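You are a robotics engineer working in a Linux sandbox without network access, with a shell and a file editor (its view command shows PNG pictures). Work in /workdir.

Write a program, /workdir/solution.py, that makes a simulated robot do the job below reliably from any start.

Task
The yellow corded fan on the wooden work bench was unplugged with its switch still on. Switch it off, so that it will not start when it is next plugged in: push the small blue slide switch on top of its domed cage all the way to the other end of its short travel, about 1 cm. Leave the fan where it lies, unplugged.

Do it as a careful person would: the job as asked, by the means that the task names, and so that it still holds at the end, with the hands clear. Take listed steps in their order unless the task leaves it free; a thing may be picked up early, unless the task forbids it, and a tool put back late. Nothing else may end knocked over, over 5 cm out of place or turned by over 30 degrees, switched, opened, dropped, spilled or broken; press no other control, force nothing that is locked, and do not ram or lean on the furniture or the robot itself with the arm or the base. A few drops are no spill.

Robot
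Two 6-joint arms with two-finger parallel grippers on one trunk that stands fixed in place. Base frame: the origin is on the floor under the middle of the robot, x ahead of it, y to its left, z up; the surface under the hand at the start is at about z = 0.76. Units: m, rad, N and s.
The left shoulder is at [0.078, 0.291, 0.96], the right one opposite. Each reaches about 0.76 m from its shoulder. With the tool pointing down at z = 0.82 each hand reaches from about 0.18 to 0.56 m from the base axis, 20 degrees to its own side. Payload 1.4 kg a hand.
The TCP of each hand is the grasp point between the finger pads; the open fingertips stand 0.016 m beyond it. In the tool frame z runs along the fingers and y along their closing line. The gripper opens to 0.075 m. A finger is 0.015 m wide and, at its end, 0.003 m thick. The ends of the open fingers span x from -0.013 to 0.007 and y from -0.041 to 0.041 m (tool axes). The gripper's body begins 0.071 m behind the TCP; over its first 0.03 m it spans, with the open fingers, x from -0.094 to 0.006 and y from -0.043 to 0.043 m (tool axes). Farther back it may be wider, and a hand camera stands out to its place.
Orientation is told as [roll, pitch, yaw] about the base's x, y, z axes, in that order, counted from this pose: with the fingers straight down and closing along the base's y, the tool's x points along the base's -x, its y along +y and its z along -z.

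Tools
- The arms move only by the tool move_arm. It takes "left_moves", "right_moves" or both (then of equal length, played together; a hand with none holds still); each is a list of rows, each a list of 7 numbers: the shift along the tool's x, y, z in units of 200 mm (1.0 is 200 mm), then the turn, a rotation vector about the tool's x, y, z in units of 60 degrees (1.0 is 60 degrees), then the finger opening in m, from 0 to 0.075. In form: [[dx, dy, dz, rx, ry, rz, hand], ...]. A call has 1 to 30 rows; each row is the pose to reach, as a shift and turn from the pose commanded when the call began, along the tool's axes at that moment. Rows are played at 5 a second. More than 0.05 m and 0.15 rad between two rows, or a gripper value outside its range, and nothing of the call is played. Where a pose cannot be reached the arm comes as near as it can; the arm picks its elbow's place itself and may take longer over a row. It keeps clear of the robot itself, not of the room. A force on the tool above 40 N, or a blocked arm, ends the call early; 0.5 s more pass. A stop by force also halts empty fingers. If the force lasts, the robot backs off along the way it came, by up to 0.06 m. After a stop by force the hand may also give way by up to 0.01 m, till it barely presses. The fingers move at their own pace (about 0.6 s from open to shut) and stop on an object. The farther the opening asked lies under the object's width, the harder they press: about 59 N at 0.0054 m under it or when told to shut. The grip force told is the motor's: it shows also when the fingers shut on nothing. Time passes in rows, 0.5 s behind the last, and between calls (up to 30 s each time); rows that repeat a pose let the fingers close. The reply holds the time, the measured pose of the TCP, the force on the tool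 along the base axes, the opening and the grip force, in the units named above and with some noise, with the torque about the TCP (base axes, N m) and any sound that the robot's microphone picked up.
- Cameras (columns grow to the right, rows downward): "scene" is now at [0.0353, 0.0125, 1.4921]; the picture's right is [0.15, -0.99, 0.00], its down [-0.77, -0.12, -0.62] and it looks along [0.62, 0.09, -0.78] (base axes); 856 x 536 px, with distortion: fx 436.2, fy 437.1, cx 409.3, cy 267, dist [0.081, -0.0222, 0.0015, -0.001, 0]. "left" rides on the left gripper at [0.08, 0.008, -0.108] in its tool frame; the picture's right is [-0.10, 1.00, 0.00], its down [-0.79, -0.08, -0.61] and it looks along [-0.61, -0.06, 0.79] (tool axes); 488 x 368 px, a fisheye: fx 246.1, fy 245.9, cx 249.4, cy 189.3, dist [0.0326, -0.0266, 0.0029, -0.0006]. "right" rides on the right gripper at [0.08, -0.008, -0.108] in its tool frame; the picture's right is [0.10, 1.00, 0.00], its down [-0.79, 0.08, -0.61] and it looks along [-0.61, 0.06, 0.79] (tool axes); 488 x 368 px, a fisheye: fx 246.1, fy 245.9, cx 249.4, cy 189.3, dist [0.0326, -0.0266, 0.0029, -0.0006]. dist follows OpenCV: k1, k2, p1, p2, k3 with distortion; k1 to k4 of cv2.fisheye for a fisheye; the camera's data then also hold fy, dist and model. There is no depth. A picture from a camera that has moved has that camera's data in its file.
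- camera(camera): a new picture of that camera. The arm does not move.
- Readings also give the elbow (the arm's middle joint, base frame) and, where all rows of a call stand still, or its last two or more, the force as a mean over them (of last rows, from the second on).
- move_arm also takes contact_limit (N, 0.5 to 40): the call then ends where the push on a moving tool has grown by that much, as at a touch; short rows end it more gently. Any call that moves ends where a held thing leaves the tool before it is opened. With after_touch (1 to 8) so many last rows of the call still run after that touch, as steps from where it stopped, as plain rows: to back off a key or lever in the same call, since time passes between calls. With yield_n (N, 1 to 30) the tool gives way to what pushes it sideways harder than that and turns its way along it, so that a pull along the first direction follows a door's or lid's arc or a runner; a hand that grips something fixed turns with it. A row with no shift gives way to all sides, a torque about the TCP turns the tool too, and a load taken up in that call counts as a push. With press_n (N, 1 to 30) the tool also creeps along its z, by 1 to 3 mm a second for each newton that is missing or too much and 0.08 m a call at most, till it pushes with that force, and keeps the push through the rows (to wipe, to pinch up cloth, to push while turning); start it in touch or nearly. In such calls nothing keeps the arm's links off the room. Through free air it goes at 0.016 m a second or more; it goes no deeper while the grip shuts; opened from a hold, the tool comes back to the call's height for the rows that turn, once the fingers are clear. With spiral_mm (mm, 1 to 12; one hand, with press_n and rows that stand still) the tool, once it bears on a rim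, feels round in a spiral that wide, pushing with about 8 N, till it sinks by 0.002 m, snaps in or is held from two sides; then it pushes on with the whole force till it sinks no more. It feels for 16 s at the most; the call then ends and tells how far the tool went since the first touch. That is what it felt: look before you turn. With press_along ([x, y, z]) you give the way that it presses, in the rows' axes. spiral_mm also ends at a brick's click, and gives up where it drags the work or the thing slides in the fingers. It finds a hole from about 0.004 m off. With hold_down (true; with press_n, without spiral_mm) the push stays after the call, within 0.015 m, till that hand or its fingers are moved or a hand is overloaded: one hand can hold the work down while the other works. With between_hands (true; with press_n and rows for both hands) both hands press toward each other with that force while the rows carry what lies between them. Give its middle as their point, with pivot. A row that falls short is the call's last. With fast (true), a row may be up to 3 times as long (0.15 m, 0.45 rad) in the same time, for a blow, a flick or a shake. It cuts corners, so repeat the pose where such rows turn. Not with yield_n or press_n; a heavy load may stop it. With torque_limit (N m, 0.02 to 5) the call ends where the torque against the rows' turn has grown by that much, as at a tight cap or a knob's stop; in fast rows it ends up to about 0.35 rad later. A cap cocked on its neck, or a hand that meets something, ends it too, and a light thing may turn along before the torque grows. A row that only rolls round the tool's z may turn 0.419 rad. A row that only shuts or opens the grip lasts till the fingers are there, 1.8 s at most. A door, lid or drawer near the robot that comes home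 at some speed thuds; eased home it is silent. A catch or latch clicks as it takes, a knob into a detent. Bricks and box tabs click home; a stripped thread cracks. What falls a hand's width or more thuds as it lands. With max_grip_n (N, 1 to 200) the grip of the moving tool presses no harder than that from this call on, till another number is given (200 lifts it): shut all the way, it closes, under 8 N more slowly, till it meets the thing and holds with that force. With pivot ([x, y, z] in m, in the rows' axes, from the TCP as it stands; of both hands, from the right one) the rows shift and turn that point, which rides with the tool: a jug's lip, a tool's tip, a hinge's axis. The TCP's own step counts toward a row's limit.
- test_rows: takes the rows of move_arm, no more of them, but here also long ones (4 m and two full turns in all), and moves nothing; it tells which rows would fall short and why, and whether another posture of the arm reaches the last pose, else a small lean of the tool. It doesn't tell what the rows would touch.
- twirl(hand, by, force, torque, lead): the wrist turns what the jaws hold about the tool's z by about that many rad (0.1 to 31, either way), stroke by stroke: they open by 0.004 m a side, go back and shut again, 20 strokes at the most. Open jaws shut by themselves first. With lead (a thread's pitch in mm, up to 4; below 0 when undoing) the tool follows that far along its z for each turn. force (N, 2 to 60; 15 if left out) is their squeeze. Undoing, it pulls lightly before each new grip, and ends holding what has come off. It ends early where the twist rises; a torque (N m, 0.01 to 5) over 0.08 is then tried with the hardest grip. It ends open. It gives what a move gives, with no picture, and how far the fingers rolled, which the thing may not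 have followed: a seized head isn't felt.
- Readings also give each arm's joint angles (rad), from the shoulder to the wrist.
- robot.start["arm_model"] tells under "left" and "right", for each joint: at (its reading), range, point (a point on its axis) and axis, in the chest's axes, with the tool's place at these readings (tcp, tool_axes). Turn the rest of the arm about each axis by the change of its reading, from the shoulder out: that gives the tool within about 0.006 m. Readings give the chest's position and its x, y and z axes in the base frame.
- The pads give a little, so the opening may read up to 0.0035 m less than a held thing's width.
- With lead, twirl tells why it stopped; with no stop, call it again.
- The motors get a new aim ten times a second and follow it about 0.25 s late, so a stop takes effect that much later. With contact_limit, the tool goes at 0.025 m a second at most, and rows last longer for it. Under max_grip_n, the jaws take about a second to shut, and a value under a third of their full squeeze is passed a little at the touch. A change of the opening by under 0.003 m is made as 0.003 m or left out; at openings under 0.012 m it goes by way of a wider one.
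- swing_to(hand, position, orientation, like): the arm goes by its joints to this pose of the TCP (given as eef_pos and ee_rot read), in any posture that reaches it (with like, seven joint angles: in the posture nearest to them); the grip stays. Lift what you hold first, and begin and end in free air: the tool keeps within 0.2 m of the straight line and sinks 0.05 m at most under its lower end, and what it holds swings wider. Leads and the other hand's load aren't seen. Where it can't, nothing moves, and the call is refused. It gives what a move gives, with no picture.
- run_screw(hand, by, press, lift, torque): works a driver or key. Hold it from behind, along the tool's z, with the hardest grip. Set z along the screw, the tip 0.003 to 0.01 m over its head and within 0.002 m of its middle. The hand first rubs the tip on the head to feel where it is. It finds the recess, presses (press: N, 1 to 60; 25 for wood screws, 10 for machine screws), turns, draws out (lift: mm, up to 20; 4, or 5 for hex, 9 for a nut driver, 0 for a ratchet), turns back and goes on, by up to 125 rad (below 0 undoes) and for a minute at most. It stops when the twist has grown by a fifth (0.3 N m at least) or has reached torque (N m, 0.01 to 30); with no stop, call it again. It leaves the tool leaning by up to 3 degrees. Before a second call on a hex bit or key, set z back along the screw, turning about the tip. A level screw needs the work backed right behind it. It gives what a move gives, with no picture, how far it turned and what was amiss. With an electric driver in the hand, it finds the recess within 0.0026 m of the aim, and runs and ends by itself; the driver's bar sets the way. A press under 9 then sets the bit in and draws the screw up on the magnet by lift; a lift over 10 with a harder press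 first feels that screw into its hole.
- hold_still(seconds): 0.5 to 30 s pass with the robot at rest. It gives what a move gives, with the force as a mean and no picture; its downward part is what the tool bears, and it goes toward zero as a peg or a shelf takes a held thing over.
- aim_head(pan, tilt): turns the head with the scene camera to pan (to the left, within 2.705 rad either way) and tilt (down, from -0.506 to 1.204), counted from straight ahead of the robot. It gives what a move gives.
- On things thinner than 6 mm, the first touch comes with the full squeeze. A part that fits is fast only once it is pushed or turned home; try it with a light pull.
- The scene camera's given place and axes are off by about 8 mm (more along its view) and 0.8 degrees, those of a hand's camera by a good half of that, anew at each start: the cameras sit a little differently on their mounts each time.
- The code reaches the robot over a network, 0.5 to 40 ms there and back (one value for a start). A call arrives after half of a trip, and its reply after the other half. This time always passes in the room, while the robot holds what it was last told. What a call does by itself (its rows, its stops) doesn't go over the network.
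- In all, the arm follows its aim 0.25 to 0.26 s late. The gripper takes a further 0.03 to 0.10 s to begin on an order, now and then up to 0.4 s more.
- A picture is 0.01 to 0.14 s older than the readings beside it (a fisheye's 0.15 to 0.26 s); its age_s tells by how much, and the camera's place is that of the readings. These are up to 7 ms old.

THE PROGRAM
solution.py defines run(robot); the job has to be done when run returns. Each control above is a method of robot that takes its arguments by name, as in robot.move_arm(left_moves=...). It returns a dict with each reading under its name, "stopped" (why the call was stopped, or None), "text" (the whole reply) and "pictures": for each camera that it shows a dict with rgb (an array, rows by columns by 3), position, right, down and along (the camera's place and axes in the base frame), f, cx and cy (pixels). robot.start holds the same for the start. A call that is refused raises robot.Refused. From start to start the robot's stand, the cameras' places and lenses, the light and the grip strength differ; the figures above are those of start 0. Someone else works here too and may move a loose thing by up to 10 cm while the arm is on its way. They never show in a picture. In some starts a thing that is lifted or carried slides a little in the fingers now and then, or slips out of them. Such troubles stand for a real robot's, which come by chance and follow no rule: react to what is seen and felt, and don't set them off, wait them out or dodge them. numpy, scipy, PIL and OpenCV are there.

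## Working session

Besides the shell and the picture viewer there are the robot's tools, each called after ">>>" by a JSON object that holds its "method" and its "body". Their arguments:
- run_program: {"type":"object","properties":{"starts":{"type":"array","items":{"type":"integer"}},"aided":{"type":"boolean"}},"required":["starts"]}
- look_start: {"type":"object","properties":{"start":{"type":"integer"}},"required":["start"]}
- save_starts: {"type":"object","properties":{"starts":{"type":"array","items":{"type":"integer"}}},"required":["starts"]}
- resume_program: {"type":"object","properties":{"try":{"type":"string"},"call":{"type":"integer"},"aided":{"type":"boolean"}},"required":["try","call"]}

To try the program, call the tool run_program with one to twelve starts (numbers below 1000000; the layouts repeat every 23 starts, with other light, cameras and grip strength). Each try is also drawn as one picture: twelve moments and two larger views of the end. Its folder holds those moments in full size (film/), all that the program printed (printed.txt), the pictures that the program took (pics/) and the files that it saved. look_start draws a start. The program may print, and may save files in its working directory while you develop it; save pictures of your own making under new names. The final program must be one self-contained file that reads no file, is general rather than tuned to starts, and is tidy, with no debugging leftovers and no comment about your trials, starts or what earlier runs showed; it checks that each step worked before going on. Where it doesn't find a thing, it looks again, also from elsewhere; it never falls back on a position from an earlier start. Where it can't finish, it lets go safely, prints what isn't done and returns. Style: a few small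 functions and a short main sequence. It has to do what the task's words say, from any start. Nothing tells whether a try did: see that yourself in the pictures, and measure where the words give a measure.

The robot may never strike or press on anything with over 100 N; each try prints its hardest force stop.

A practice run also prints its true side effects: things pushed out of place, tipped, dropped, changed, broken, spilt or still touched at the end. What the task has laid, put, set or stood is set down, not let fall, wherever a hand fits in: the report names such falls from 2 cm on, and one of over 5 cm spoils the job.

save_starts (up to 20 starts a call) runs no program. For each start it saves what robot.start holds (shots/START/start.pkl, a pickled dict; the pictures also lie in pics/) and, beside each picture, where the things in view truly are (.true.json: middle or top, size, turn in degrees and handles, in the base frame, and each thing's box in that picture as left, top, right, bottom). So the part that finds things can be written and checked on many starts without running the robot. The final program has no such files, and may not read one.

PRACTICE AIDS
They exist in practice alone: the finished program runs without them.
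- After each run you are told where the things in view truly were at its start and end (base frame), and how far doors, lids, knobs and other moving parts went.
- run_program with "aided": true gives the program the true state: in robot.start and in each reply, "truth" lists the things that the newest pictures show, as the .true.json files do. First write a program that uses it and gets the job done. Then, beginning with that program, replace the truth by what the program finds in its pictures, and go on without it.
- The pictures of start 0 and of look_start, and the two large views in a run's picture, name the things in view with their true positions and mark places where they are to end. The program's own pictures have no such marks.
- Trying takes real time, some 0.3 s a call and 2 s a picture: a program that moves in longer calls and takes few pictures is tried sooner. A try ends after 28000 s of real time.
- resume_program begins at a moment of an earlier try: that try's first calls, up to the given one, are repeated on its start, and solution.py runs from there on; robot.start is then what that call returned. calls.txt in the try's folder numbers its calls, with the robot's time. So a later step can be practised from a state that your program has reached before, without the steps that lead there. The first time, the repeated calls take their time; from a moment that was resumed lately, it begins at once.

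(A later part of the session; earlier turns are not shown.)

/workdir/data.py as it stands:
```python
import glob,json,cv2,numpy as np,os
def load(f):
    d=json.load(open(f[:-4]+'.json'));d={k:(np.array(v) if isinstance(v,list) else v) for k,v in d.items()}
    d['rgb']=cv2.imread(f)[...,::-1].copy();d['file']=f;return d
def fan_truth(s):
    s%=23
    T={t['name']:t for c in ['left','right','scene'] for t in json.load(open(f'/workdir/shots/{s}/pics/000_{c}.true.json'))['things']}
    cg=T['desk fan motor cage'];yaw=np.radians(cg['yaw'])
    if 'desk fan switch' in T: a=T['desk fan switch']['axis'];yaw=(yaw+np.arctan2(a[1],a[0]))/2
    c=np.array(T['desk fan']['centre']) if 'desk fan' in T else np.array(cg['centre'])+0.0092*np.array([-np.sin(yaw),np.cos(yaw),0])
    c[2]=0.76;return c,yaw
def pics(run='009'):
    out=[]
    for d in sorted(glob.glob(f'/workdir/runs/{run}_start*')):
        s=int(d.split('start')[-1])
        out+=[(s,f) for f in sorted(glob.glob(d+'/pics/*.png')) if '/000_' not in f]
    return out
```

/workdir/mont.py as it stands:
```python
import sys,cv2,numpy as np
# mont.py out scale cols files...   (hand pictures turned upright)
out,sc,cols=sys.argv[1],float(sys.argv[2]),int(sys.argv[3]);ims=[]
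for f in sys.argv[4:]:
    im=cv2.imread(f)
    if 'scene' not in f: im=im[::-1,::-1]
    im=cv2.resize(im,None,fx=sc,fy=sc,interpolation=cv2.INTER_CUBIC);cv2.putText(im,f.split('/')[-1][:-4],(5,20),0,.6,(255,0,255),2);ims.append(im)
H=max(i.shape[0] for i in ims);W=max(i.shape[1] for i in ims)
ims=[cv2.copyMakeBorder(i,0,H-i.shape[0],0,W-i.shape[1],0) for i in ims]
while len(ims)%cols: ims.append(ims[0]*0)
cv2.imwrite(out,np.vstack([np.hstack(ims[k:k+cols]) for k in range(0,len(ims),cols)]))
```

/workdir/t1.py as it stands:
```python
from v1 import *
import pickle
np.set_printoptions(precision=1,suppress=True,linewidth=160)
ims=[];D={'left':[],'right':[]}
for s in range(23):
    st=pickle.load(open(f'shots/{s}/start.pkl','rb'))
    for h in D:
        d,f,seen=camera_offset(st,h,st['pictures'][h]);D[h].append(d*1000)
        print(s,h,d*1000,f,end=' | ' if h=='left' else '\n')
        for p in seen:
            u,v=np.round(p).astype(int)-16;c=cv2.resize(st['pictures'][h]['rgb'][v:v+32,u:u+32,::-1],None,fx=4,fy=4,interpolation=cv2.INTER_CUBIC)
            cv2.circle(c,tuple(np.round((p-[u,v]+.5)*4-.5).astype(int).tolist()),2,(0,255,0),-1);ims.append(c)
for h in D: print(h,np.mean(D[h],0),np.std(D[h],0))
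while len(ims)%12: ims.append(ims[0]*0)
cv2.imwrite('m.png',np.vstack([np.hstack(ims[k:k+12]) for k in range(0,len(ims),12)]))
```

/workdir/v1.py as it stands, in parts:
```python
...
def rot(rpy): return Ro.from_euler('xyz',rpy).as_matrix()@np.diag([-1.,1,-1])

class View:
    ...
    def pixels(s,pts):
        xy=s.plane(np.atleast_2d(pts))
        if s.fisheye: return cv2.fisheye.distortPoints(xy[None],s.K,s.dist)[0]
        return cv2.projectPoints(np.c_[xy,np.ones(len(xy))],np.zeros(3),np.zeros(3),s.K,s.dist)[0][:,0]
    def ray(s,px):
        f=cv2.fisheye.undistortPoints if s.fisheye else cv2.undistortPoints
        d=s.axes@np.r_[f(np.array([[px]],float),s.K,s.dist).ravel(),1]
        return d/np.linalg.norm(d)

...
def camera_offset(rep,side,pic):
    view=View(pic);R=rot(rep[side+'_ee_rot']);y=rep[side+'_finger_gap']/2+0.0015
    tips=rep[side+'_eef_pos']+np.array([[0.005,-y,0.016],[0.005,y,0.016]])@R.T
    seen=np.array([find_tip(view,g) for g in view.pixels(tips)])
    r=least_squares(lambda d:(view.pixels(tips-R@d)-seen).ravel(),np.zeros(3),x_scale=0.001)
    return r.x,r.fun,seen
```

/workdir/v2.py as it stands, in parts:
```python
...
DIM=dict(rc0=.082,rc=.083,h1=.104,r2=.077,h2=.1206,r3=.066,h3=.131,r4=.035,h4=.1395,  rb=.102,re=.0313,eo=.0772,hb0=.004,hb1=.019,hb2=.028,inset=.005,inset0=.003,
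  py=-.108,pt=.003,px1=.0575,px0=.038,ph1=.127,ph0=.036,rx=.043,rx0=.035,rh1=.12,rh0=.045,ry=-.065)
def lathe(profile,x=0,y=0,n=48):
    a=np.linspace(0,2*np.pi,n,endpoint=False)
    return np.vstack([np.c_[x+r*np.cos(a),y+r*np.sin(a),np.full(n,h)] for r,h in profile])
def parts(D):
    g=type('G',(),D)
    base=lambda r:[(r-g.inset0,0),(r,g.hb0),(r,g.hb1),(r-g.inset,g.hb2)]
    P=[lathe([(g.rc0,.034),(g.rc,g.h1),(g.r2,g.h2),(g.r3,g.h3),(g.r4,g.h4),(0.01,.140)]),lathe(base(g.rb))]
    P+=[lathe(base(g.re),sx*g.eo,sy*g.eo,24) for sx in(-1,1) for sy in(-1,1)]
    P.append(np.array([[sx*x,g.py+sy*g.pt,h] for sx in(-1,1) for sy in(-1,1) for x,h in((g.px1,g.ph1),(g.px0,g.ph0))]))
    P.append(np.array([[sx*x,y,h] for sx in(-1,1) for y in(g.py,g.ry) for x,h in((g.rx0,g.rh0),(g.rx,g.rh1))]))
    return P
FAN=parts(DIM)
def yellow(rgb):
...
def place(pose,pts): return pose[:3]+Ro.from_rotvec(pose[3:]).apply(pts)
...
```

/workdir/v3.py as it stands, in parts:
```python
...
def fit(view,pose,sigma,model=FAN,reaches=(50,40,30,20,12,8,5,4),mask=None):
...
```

View /workdir/m.png

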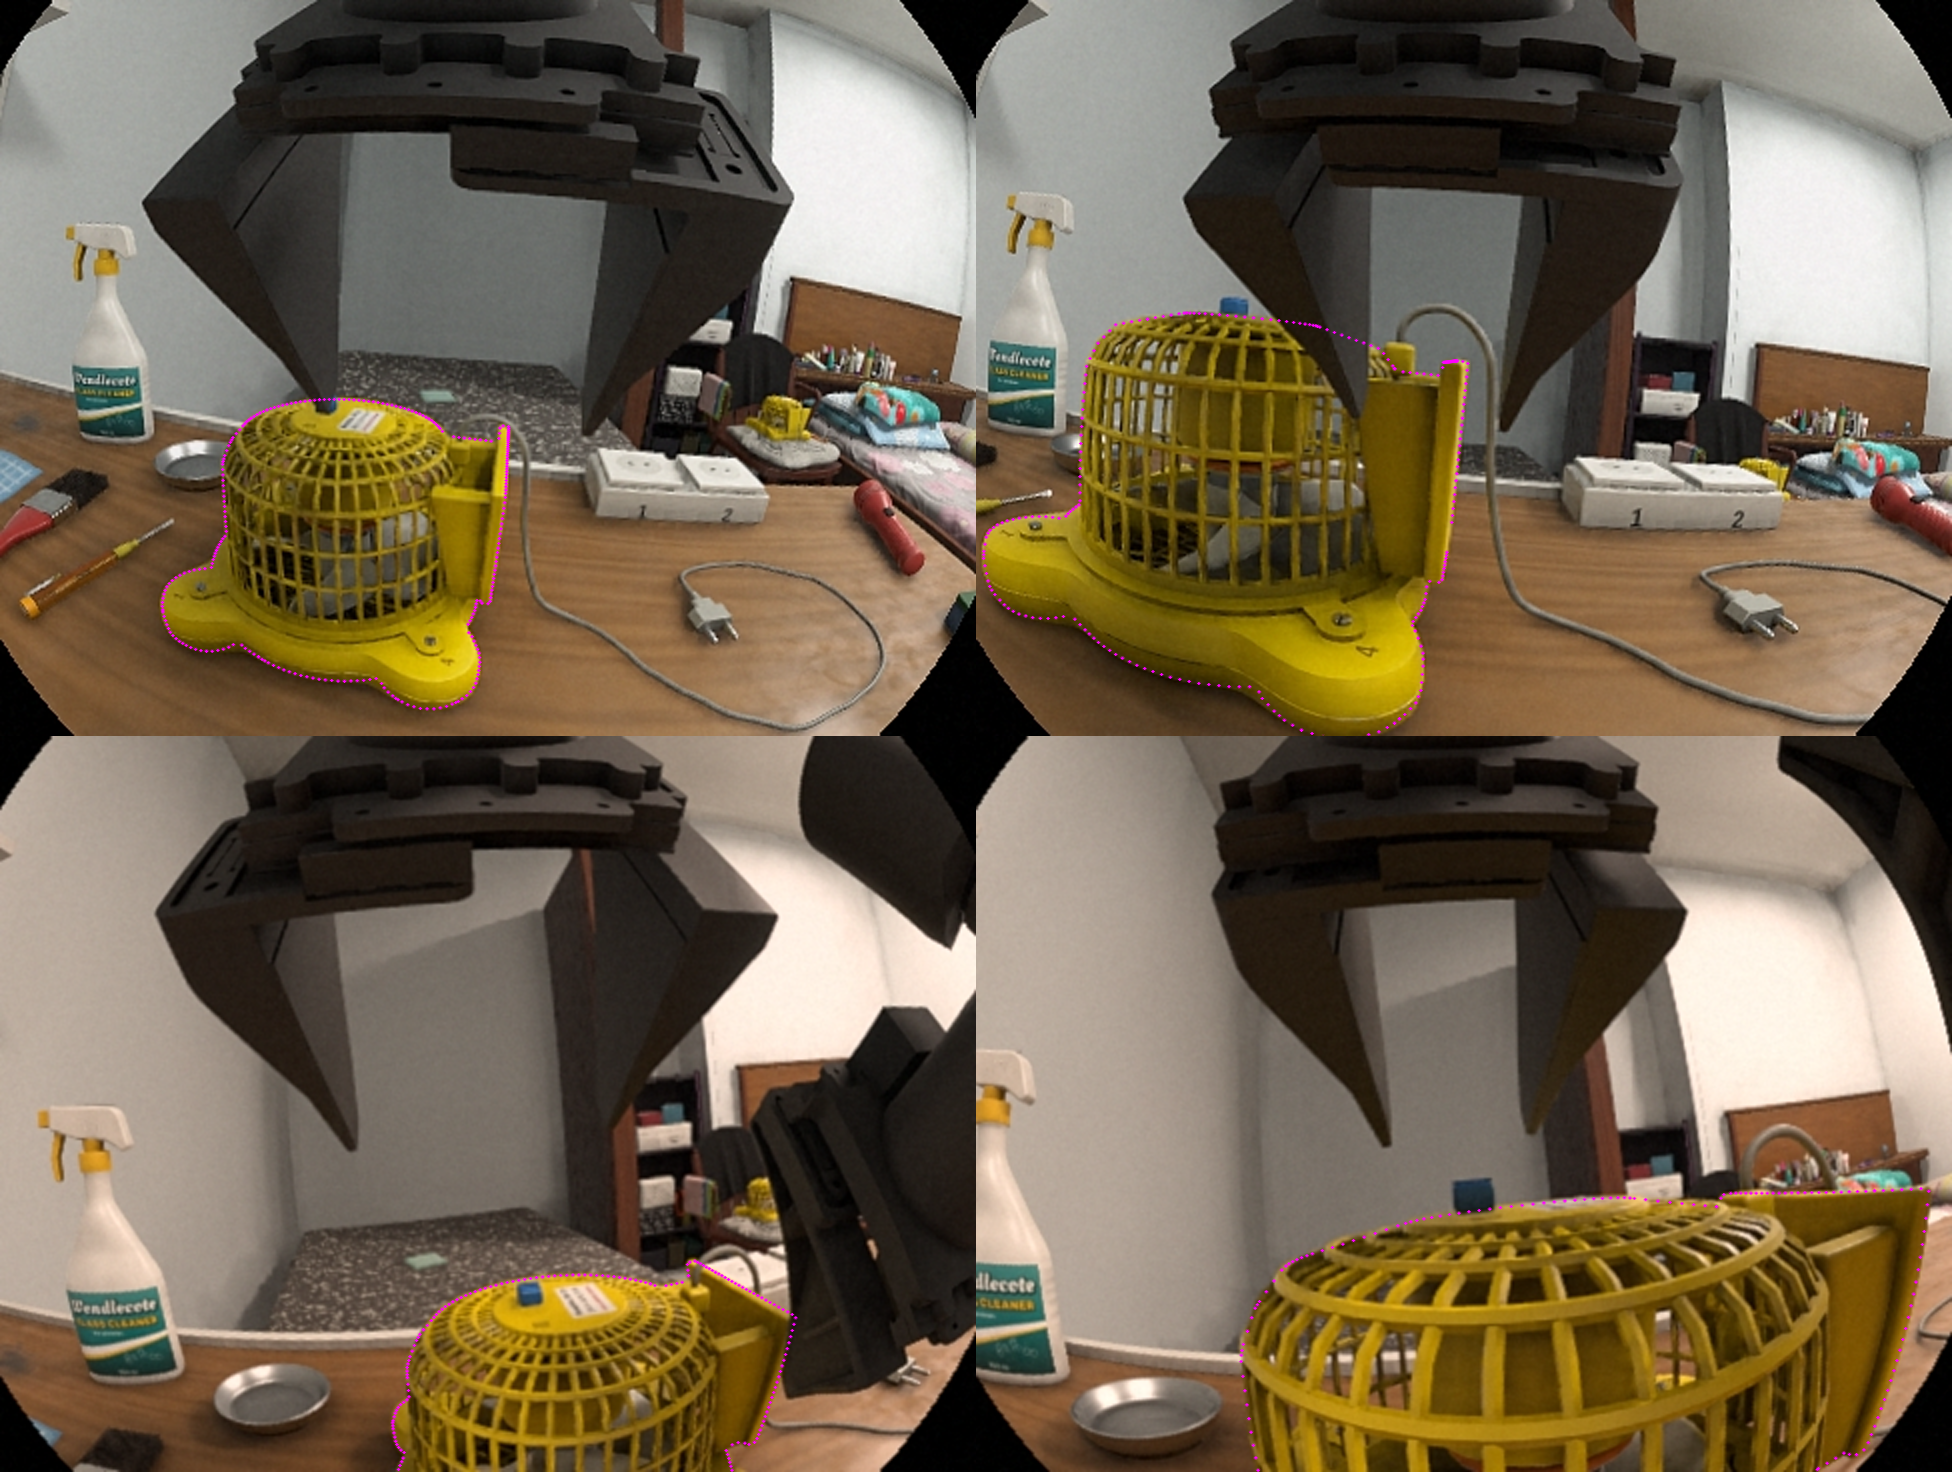

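```bash
cd /workdir && python3 - <<'E'
import re
s=open('v2.py').read()
a=s.index('DIM=');b=s.index('def lathe')
s=s[:a]+"""DIM=dict(rc0=.086,rc=.0814,h1=.1124,r2=.0766,h2=.1226,r3=.0685,h3=.1319,r4=.0355,h4=.1404,  rb=.1022,re=.0314,eo=.0771,hb0=.0073,hb1=.021,hb2=.0293,inset=.0031,inset0=.0044,
  py=-.1075,pt=.0032,px1=.0554,px0=.036,ph1=.1292,ph0=.0353,rx=.0448,rx0=.0376,rh1=.1202,rh0=.042,ry=-.065)
"""+s[b:]
open('v2.py','w').write(s)
E
cat >> v3.py <<'E'
def find_knob(view,pose):
    c=place(pose,np.array([0,0.014,0.145]));u,v=view.pixels(c)[0];mm=view.K[0,0]/np.linalg.norm(c-view.pos)
    rgb=cv2.GaussianBlur(view.rgb.astype(np.float32),(0,0),0.6)
    rgb/=np.median(rgb[rgb[...,1]>30]/rgb[rgb[...,1]>30][:,1:2],axis=0)*0+1
    yy,xx=np.indices(rgb.shape[:2]);near=np.hypot(xx-u,yy-v)<0.02*mm
    blue=(rgb[...,2]-rgb[...,0])/(rgb[...,2]+rgb[...,0]+20)*near
    m=(blue>max(0.12,0.55*blue.max())).astype(np.uint8)
    n,lab,st,cen=cv2.connectedComponentsWithStats(m)
    if n<2: return None
    k=1+np.argmax(st[1:,4]);return cen[k],st[k],mm,blue.max(),lab==k
E
cat > t5.py <<'E'
from v3 import *
from data import *
np.set_printoptions(precision=1,suppress=True,linewidth=160)
dd=[];ims=[]
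for s,f in pics():
    v=View(load(f));c,yaw=fan_truth(s);pose=np.r_[c,0,0,yaw]
    p,q,n=fit(v,pose,[.03,.03,.03,.01,.01,.01,.3] if 'scene' in f else HC)
    if 'scene' in f: dd.append(np.linalg.norm(place(p,np.array([0,0,.06]))-v.pos)/np.linalg.norm(c+[0,0,.06]-v.pos))
    k=find_knob(v,p);txt=''
    if k:
        Ri=Ro.from_rotvec(p[3:]).inv();o=Ri.apply(v.pos-p[:3]);d=Ri.apply(v.ray(k[0]))
        K=np.array([.006,.014,.145]);near=o+d*((K-o)@d)
        txt=f'{(near-K)*1000} size {k[1][2:4]/k[2]*1000} area {k[1][4]/k[2]**2*1e6:.0f} {k[3]:.2f}'
        u,w=np.round(k[0]).astype(int);im=v.rgb[...,::-1].copy();
        cr=cv2.resize(im[w-20:w+20,u-20:u+20],None,fx=4,fy=4,interpolation=cv2.INTER_CUBIC);mk=cv2.resize(k[4][w-20:w+20,u-20:u+20].astype(np.uint8),None,fx=4,fy=4,interpolation=0)
        cv2.drawContours(cr,cv2.findContours(mk,0,1)[0],-1,(0,0,255),1);ims.append(cr if 'scene' in f else cr[::-1,::-1])
    else: ims.append(np.zeros((160,160,3),np.uint8))
    if s in (1,2,3,5,9): print(s,f.split('/')[-1][4:9],(place(p,np.array([0,0,.14]))-pose[:3]-[0,0,.14])*1000,np.degrees(p-pose)[3:],'%.2f'%q,txt)
print(np.array(dd)*100,np.mean(dd),np.std(dd))
cv2.imwrite('m.png',np.vstack([np.hstack(ims[k:k+8]) for k in range(0,len(ims),8)]))
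E
python3 t5.py
```

```text
1 scene [  9.6 -14.5 -13.5] [-0.5 -0.  -0.9] 0.98 [0.5 0.5 0.4] size [8.6 8.6] area 60 0.45
1 right [  9.5 -12.2 -23.8] [-0.9  3.5 -2.7] 0.93 [0.9 0.2 2.8] size [9.7 9.7] area 83 0.46
1 right [ 14.1  -9.1 -22.5] [-0.5  4.2 -3.2] 0.91 [ 0.4 -0.3  2.1] size [11.9  8.4] area 84 0.49
1 right [ 16.7  -7.6 -20.4] [-0.2  3.9 -3.2] 0.90 [ 0.1 -0.5  2.3] size [12.2  6.7] area 70 0.46
1 left. [ 6.1  1.6 -3.2] [ 0.4 -0.4  0.7] 1.01 [ 0.6 -0.4  1.4] size [9.4 9.4] area 77 0.45
1 left. [ 3.6  4.9 -7.6] [ 0.5 -0.5  1.8] 0.97 [ 0.8 -0.8  2.3] size [10.3 10.3] area 91 0.48
1 left. [ 3.   4.5 -0.9] [-0.1 -1.5  0.6] 0.85 [ 0.4 -1.3  2.1] size [10.6  9.2] area 86 0.43
1 right [ 16.7  -7.5 -20.4] [-0.3  3.9 -3.2] 0.90 [ 0.3 -0.8  2.1] size [12.2  5.6] area 63 0.42
2 scene [ 17.4 -12.6 -14.5] [-0.3 -0.2 -0.6] 0.98 [-0.2  0.1 -0.2] size [6.9 6.9] area 47 0.39
2 right [ 2.2 13.4 -5.8] [1.4 0.4 0.1] 0.93 [ 2.  -4.   1.5] size [4.1 8.1] area 20 0.27
2 right [ 2.3 10.6 -4.2] [ 1.   0.4 -0.1] 0.93 [ 0.4 -0.4  1.8] size [14.   9.3] area 106 0.44
2 right [ 1.9  8.7 -3.4] [ 1.2  0.4 -0.1] 0.88 [-0.1 -0.2  2.5] size [14.   7.6] area 92 0.45
2 left. [10.3  0.4 -1.6] [-0.   0.5  0.7] 0.97 [ 0.3 -1.   1.1] size [10.6  9.6] area 76 0.37
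2 left. [7.1 0.4 1.3] [-0.4 -0.4  0.5] 0.81 [ 0.3 -1.6  2.3] size [10.4  7.8] area 62 0.32
2 left. [7.5 0.3 1.6] [-0.8 -0.3 -0. ] 0.83 [-0.1 -2.1  2.8] size [10.6  7.6] area 63 0.29
2 right [ 2.   8.8 -3.5] [ 1.2  0.5 -0.2] 0.88 [ 0.1 -0.5  2.6] size [14.1  7.6] area 83 0.35
3 scene [20.5 -5.7 -0.9] [ 0.  -0.3 -0.9] 0.98 [0.4 0.  0.4] size [9.9 7.4] area 49 0.45
3 right [  7.   -3.  -10.8] [-1.4  1.6  1.6] 0.92 [0.9 0.1 2.9] size [9.5 9.5] area 79 0.41
3 right [  9.   -4.8 -12.4] [-1.7  1.7  1.3] 0.92 [ 0.3 -0.1  2.2] size [12.8  8.2] area 87 0.41
3 right [10.7 -2.1 -7.1] [-1.6  1.5  1. ] 0.89 [ 0.  -0.6  2.7] size [12.1  5.5] area 59 0.38
3 left. [ 14.6 -13.4  12.2] [-4.7 -1.6  0.3] 0.96 [ 0.5 -0.6  1.6] size [ 9.6 10.7] area 79 0.44
3 left. [10.3 -3.9 11.4] [-4.5 -2.  -0.4] 0.86 [ 0.2 -1.   1.6] size [10.6  9.3] area 79 0.40
3 left. [ 9.9 -2.2 11.3] [-4.9 -2.  -0.9] 0.83 [-0.1 -2.   2.1] size [10.8  9. ] area 76 0.38
3 right [10.4 -2.3 -8.1] [-1.6  1.7  1.3] 0.90 [ 0.4 -1.3  2.6] size [12.   4.4] area 37 0.27
5 scene [ 16.4  -3.7 -30. ] [-0.6 -0.   0.1] 0.98 [0.9 0.6 0.9] size [ 8.1 10.1] area 57 0.43
5 right [ 2.5 15.6 13. ] [ 3.  -2.1  0.7] 0.91 [-0.9  2.5  0.4] size [4.  5.3] area 19 0.28
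5 right [ 0.7 10.4 14.9] [ 2.5 -2.2  0.4] 0.87 [ 0.4 -0.4  2.2] size [12.6  8. ] area 85 0.38
5 right [-1.7  7.5 15. ] [ 2.5 -2.   0.5] 0.84 [-0.2 -0.2  3.4] size [13.   6.5] area 65 0.39
5 left. [ 11.5 -25.6  24.1] [-3.5 -3.8 -1. ] 0.98 [ 0.3 -1.1  1.3] size [ 9.6 10.6] area 82 0.43
5 left. [  6.9 -15.7  22.7] [-3.3 -4.5 -0.8] 0.86 [ 0.1 -1.4  1.8] size [11.   9.7] area 79 0.35
5 left. [  7.5 -13.7  21.3] [-3.9 -4.7 -1.8] 0.81 [-0.3 -2.7  2.5] size [10.7  8.3] area 74 0.35
5 right [-1.3  7.5 14.8] [ 2.5 -1.8  0.5] 0.85 [-0.6  0.3  3.8] size [9.7 4.3] area 30 0.24
9 scene [24.6  5.  -9.7] [-0.2 -0.3 -0. ] 0.97 [0.1 0.4 0.1] size [ 8.4 10.4] area 70 0.49
9 right [-2.  26.3 21.8] [ 1.6 -3.5  1.2] 0.90 [-0.7  2.3  1. ] size [5.3 8. ] area 33 0.35
9 right [-5.1 18.9 22.6] [ 1.1 -3.9  0.7] 0.85 [ 0.5 -0.6  1.7] size [12.6  8. ] area 88 0.44
9 right [-8.5 15.7 21.5] [ 1.3 -3.9  0.8] 0.84 [-0.2 -0.2  3.1] size [14.   5.4] area 71 0.44
9 left. [ 7.5 -5.1  5.6] [ 0.6 -2.6 -0.9] 0.99 [ 0.4 -0.5  1.1] size [10.5  9.4] area 84 0.47
9 left. [ 2.3 -1.7  5. ] [ 0.6 -3.8 -0.6] 0.85 [ 0.3 -1.   1.5] size [10.7  9.4] area 86 0.41
9 left. [-0.3 -3.1  4.6] [ 0.5 -3.2  0.4] 0.83 [ 0.  -0.9  1.5] size [10.4  8.2] area 77 0.37
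9 right [-8.6 15.9 21.7] [ 1.3 -3.9  0.7] 0.84 [-0.2 -0.1  3.1] size [11.8  5.4] area 50 0.27
[102.  100.8 101.2 103.  102.6 101.6 102.8 103.7 102.5 101.  102.7] 1.0215428427600826 0.008795240414220761
```

View /workdir/m.png

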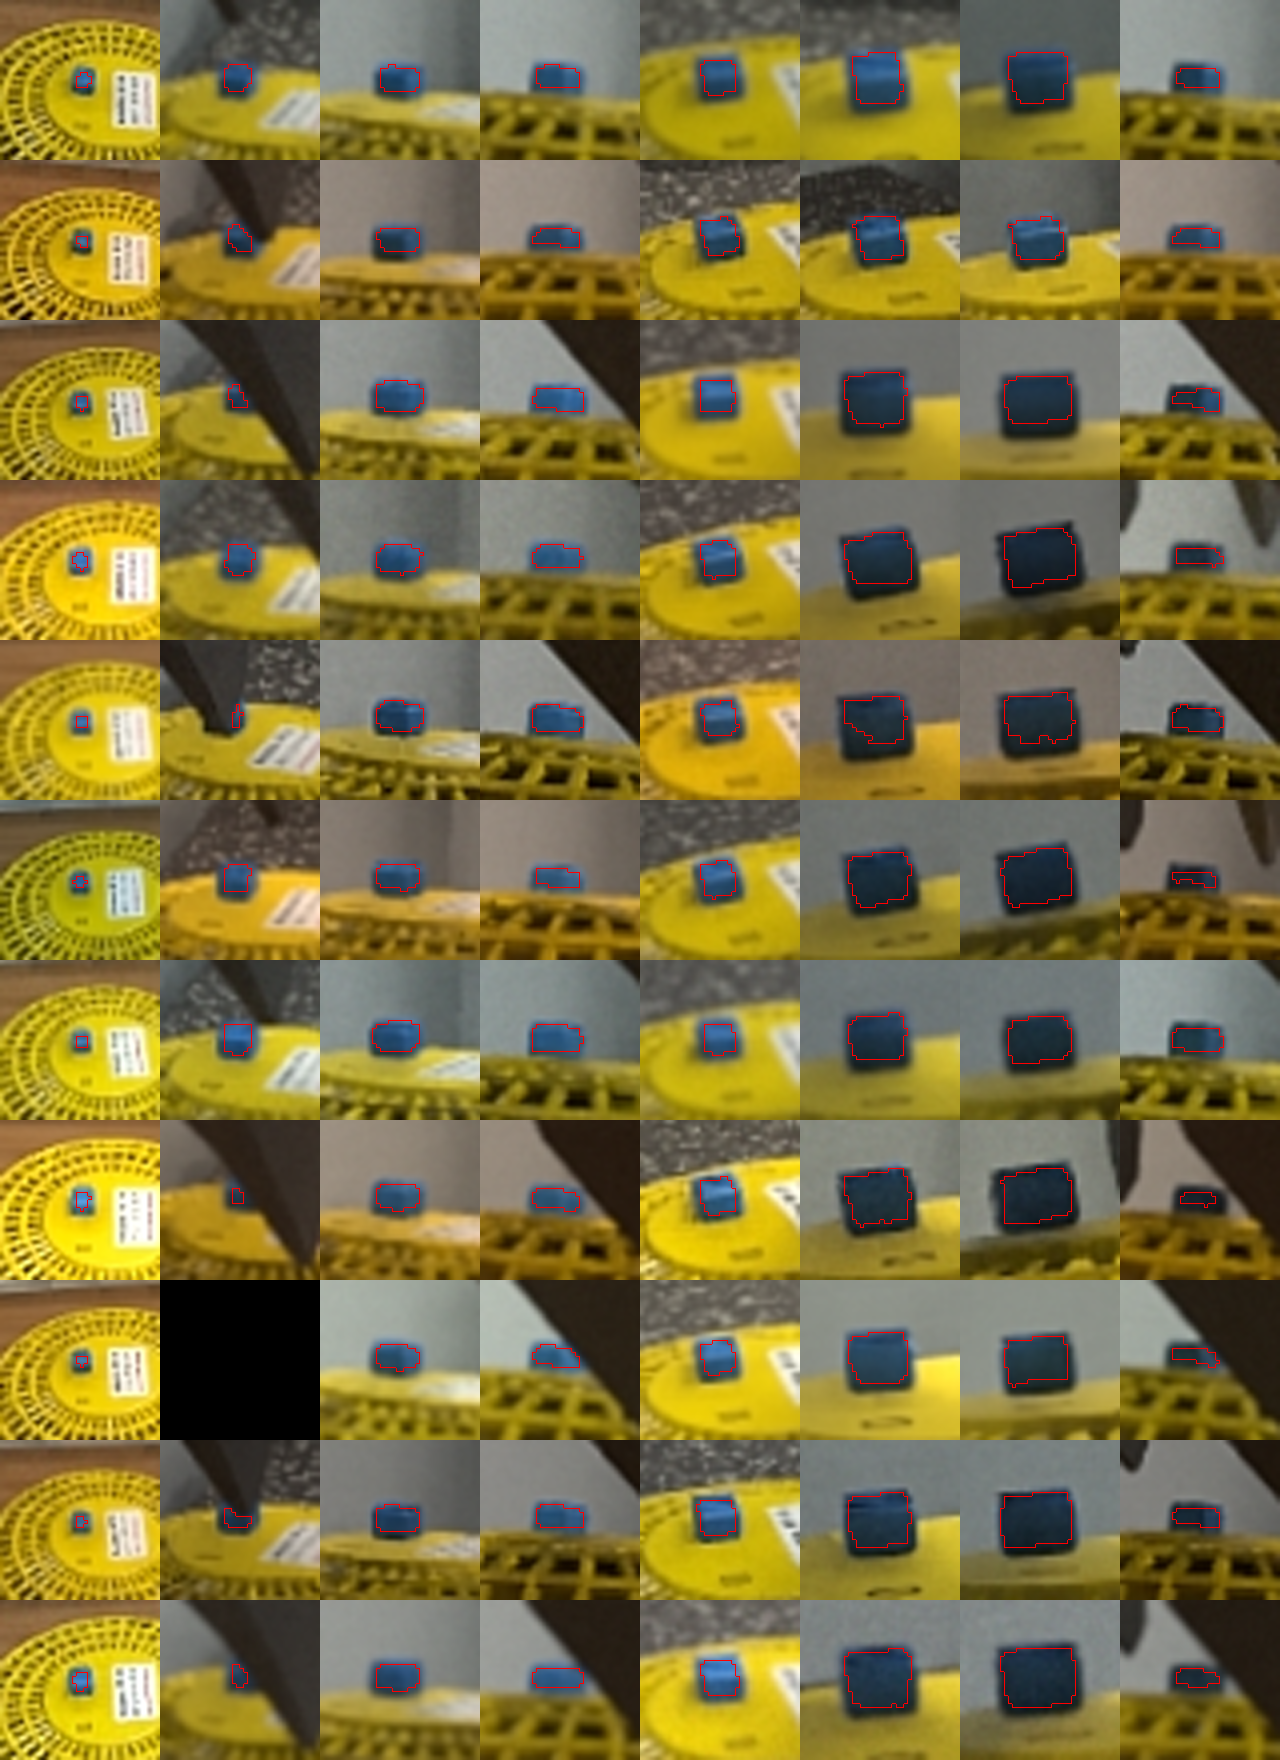

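```bash
cd /workdir && python3 - <<'E'
s=open('v2.py').read()
s=s.replace("FAN=parts(DIM)","FAN=[p*0.978+[0,0,0.0027] for p in parts(DIM)]")
open('v2.py','w').write(s)
s=open('v1.py').read()
s=s.replace("/2+0.0015","/2+0.0018").replace("[[0.005,-y,0.016],[0.005,y,0.016]]","[[0.0065,-y,0.0155],[0.0065,y,0.0155]]")
open('v1.py','w').write(s)
E
python3 t1.py | tail -2; python3 t5.py | tail -1
cat > t6.py <<'E'
from v3 import *
from data import *
import pickle
np.set_printoptions(precision=1,suppress=True,linewidth=160)
st=pickle.load(open('shots/0/start.pkl','rb'));cal={}
for h in('left','right'):
    d=camera_offset(st,h,st['pictures'][h])[0];v=View(st['pictures'][h]);R=rot(st[h+'_ee_rot'])
    cal[h]=(d,R.T@v.axes,R.T@(v.pos-st[h+'_eef_pos']))
c,yaw=fan_truth(0)
for s,f in pics('008'):
    if 'scene' in f: continue
    h='left' if 'left' in f else 'right';v=View(load(f));d,A,o=cal[h];R=v.axes@A.T;p=v.pos-R@o;v.pos=v.pos+R@d
    pose,q,n=fit(v,np.r_[c,0,0,yaw],HC);Ri=Ro.from_rotvec(pose[3:]).inv()
    print(f.split('/')[-1],'%.2f'%q,'tip',Ri.apply(p+R@[.0065,0,.0155]-pose[:3])*1000,'tcp',Ri.apply(p-pose[:3])*1000,'rpy',np.degrees((Ri*Ro.from_matrix(R@np.diag([-1.,1,-1]))).as_euler('xyz')),'read',p*1000)
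E
python3 t6.py; python3 mont.py m.png 1.6 3 runs/008_start0/pics/{007_right,010_right,019_right,026_left,030_left,068_right}.png; cat runs/008_start0/solution.py | tail -32
```

```text
left [ 0.3  1.  -0.7] [4.3 3.1 5.6]
right [-1.  -0.6  0.6] [3.5 3.  2.5]
[ 99.9  98.7  99.1 100.8 100.4  99.5 100.7 101.5 100.4  98.9 100.6] 1.0004655058968994 0.008614728796638481
002_right.png 0.90 tip [-105.3 -106.6  150.8] tcp [-113.4 -106.6  165.5] rpy [ -1.1 -51.6   1.7] read [ 521.1 -108.5  926.6]
004_right.png 0.88 tip [ -71.5 -107.7  106.4] tcp [ -79.5 -107.2  121.2] rpy [ -3.1 -51.2   2.7] read [ 554.9 -112.5  882.2]
007_right.png 0.82 tip [ -52.  -104.9  101.1] tcp [ -60.  -104.6  115.9] rpy [ -2.3 -51.    2.4] read [ 574.9 -110.5  877.6]
010_right.png 0.70 tip [ -52.3 -104.6  102.9] tcp [ -60.  -104.3  117.9] rpy [ -1.8 -49.9   1.2] read [ 575.5 -110.4  878.2]
018_left.png 0.79 tip [  7.   12.1 144.4] tcp [ -2.5  11.8 158.2] rpy [  1.1 -57.1   0. ] read [640.4   2.8 922.5]
019_right.png 0.69 tip [ -52.4 -104.7  102.5] tcp [ -60.2 -104.5  117.4] rpy [ -1.1 -50.3   0.7] read [ 575.6 -110.   878.2]
023_left.png 0.84 tip [  5.3  11.2 144.3] tcp [ -4.5  10.7 158. ] rpy [  0.9 -58.4   1.5] read [639.6   1.9 922.1]
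026_left.png 0.84 tip [  7.7  12.  144.3] tcp [ -2.1  11.9 157.9] rpy [ -0.8 -58.5   1.8] read [638.9   1.7 922.2]
030_left.png 0.80 tip [  8.3  12.1 144.1] tcp [ -1.7  12.1 157.6] rpy [ -2.  -58.9   3.1] read [638.1   1.7 922.3]
033_left.png 0.84 tip [  7.   12.7 144. ] tcp [ -3.5  13.1 157.1] rpy [ -4.2 -61.4   4.4] read [636.8   3.1 922.3]
037_left.png 0.82 tip [ -5.1  12.5 143.8] tcp [-15.6  12.6 157. ] rpy [ -2.6 -61.1   3.5] read [625.3   3.4 921.7]
040_left.png 0.82 tip [ -5.3  12.3 143.9] tcp [-15.9  12.4 156.9] rpy [ -3.7 -61.9   4.8] read [625.    3.7 921.7]
043_left.png 0.86 tip [ -4.8  12.4 143.8] tcp [-15.5  12.7 156.7] rpy [ -5.  -62.3   5.6] read [621.8   6.7 921.3]
047_left.png 0.82 tip [ -4.8  12.4 143.9] tcp [-15.5  12.7 156.8] rpy [ -4.9 -62.5   5.5] read [617.4  10.7 921.2]
050_left.png 0.82 tip [ -4.8  12.4 144. ] tcp [-15.7  12.7 156.8] rpy [ -5.3 -63.1   5.8] read [614.3  12.7 921. ]
054_left.png 0.82 tip [ -4.7  12.5 143.9] tcp [-15.6  12.9 156.6] rpy [ -5.9 -63.4   6.2] read [611.7  14.8 920.9]
057_left.png 0.84 tip [ -4.9  12.5 143.9] tcp [-16.   12.9 156.5] rpy [ -6.6 -63.8   6.8] read [608.3  17.6 920.7]
060_left.png 0.84 tip [ -5.4  12.3 144. ] tcp [-16.6  12.8 156.5] rpy [ -7.4 -64.5   7.4] read [604.6  20.4 920.6]
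064_left.png 0.82 tip [ -5.3  12.2 144. ] tcp [-16.6  12.9 156.4] rpy [ -8.2 -64.9   7.9] read [601.5  22.4 920.2]
067_left.png 0.81 tip [ -5.   12.4 143.9] tcp [-16.5  13.2 156.2] rpy [ -9.1 -65.3   8.4] read [598.1  24.1 920.2]
068_right.png 0.86 tip [ -52.9 -104.5  102.4] tcp [ -60.3 -104.   117.5] rpy [ -0.  -49.   -3.3] read [567.5 -92.9 878.5]
073_left.png 0.81 tip [-10.4   5.3 170.8] tcp [-19.3   5.4 185.1] rpy [  2.7 -54.4  -5.8] read [606.2   9.4 950.4]
def log(robot,*AA):
  r=robot.hold_still(seconds=0.6)
  for A in AA:
    h=A.side
    print('LOG',json.dumps(dict(h=h,p=list(A.p),rpy=list(rpy(A.R)),q=r[h+'_joint angles'],pm=r[h+'_eef_pos'],rm=r[h+'_ee_rot'],F=r.get(h+'_mean force',r[h+'_wrist_force']),T=r[h+'_ft_torque'],gap=r[h+'_finger_gap'])),extra(A.last))
def run(robot):
    t=truth(robot.start,'desk fan switch')
    sw=np.array(t['centre']);ax=np.array(t['axis']);yaw=np.arctan2(ax[1],ax[0]);lat=np.array([-ax[1],ax[0],0])
    c=sw-0.006*ax-0.014*lat;c[2]=0
    L=Arm(robot,'left');Rr=Arm(robot,'right')
    g=c-0.056*ax-0.105*lat+[0,0,0.882]
    r=Rr.go(g+[-0.06,0,0.04],rot([0,-0.9,yaw]),gap=0.035)
    tr(robot,'right')
    r=Rr.go(g+[-0.02,0,0.0],step=0.01)
    tr(robot,'right')
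    r=Rr.go(g+[0,0,-0.004],step=0.005)
    tr(robot,'right')
    r=Rr.go(gap=0,hold=4);log(robot,Rr)
    tr(robot,'right')
    r=L.go(sw+[-0.08,0.05,0.12],rot([0,-0.8,0]))
    r=L.go(sw+[-0.01,0.0,0.035],rot([0,-1.0,yaw]),gap=0.03);print(extra(r))
    r=L.go(sw+[-0.007,0.0,0.008],step=0.004,hold=2)
    r=L.go(gap=0,hold=4);log(robot,L,Rr)
    tr(robot);tr(robot,'right');tr(robot,'scene')
    for k in range(14):
        r=L.go(L.p-0.006*ax-[0,0,0.002],step=0.002,hold=0);log(robot,L,Rr)
        tr(robot)
    tr(robot,'right');tr(robot,'scene')
    r=L.go(L.p+0.05*ax+[0,0,0.028],step=0.01)
    r=L.go(gap=0.03,hold=4)
    r=L.go(L.p+[0,0,0.05])
    tr(robot)
```

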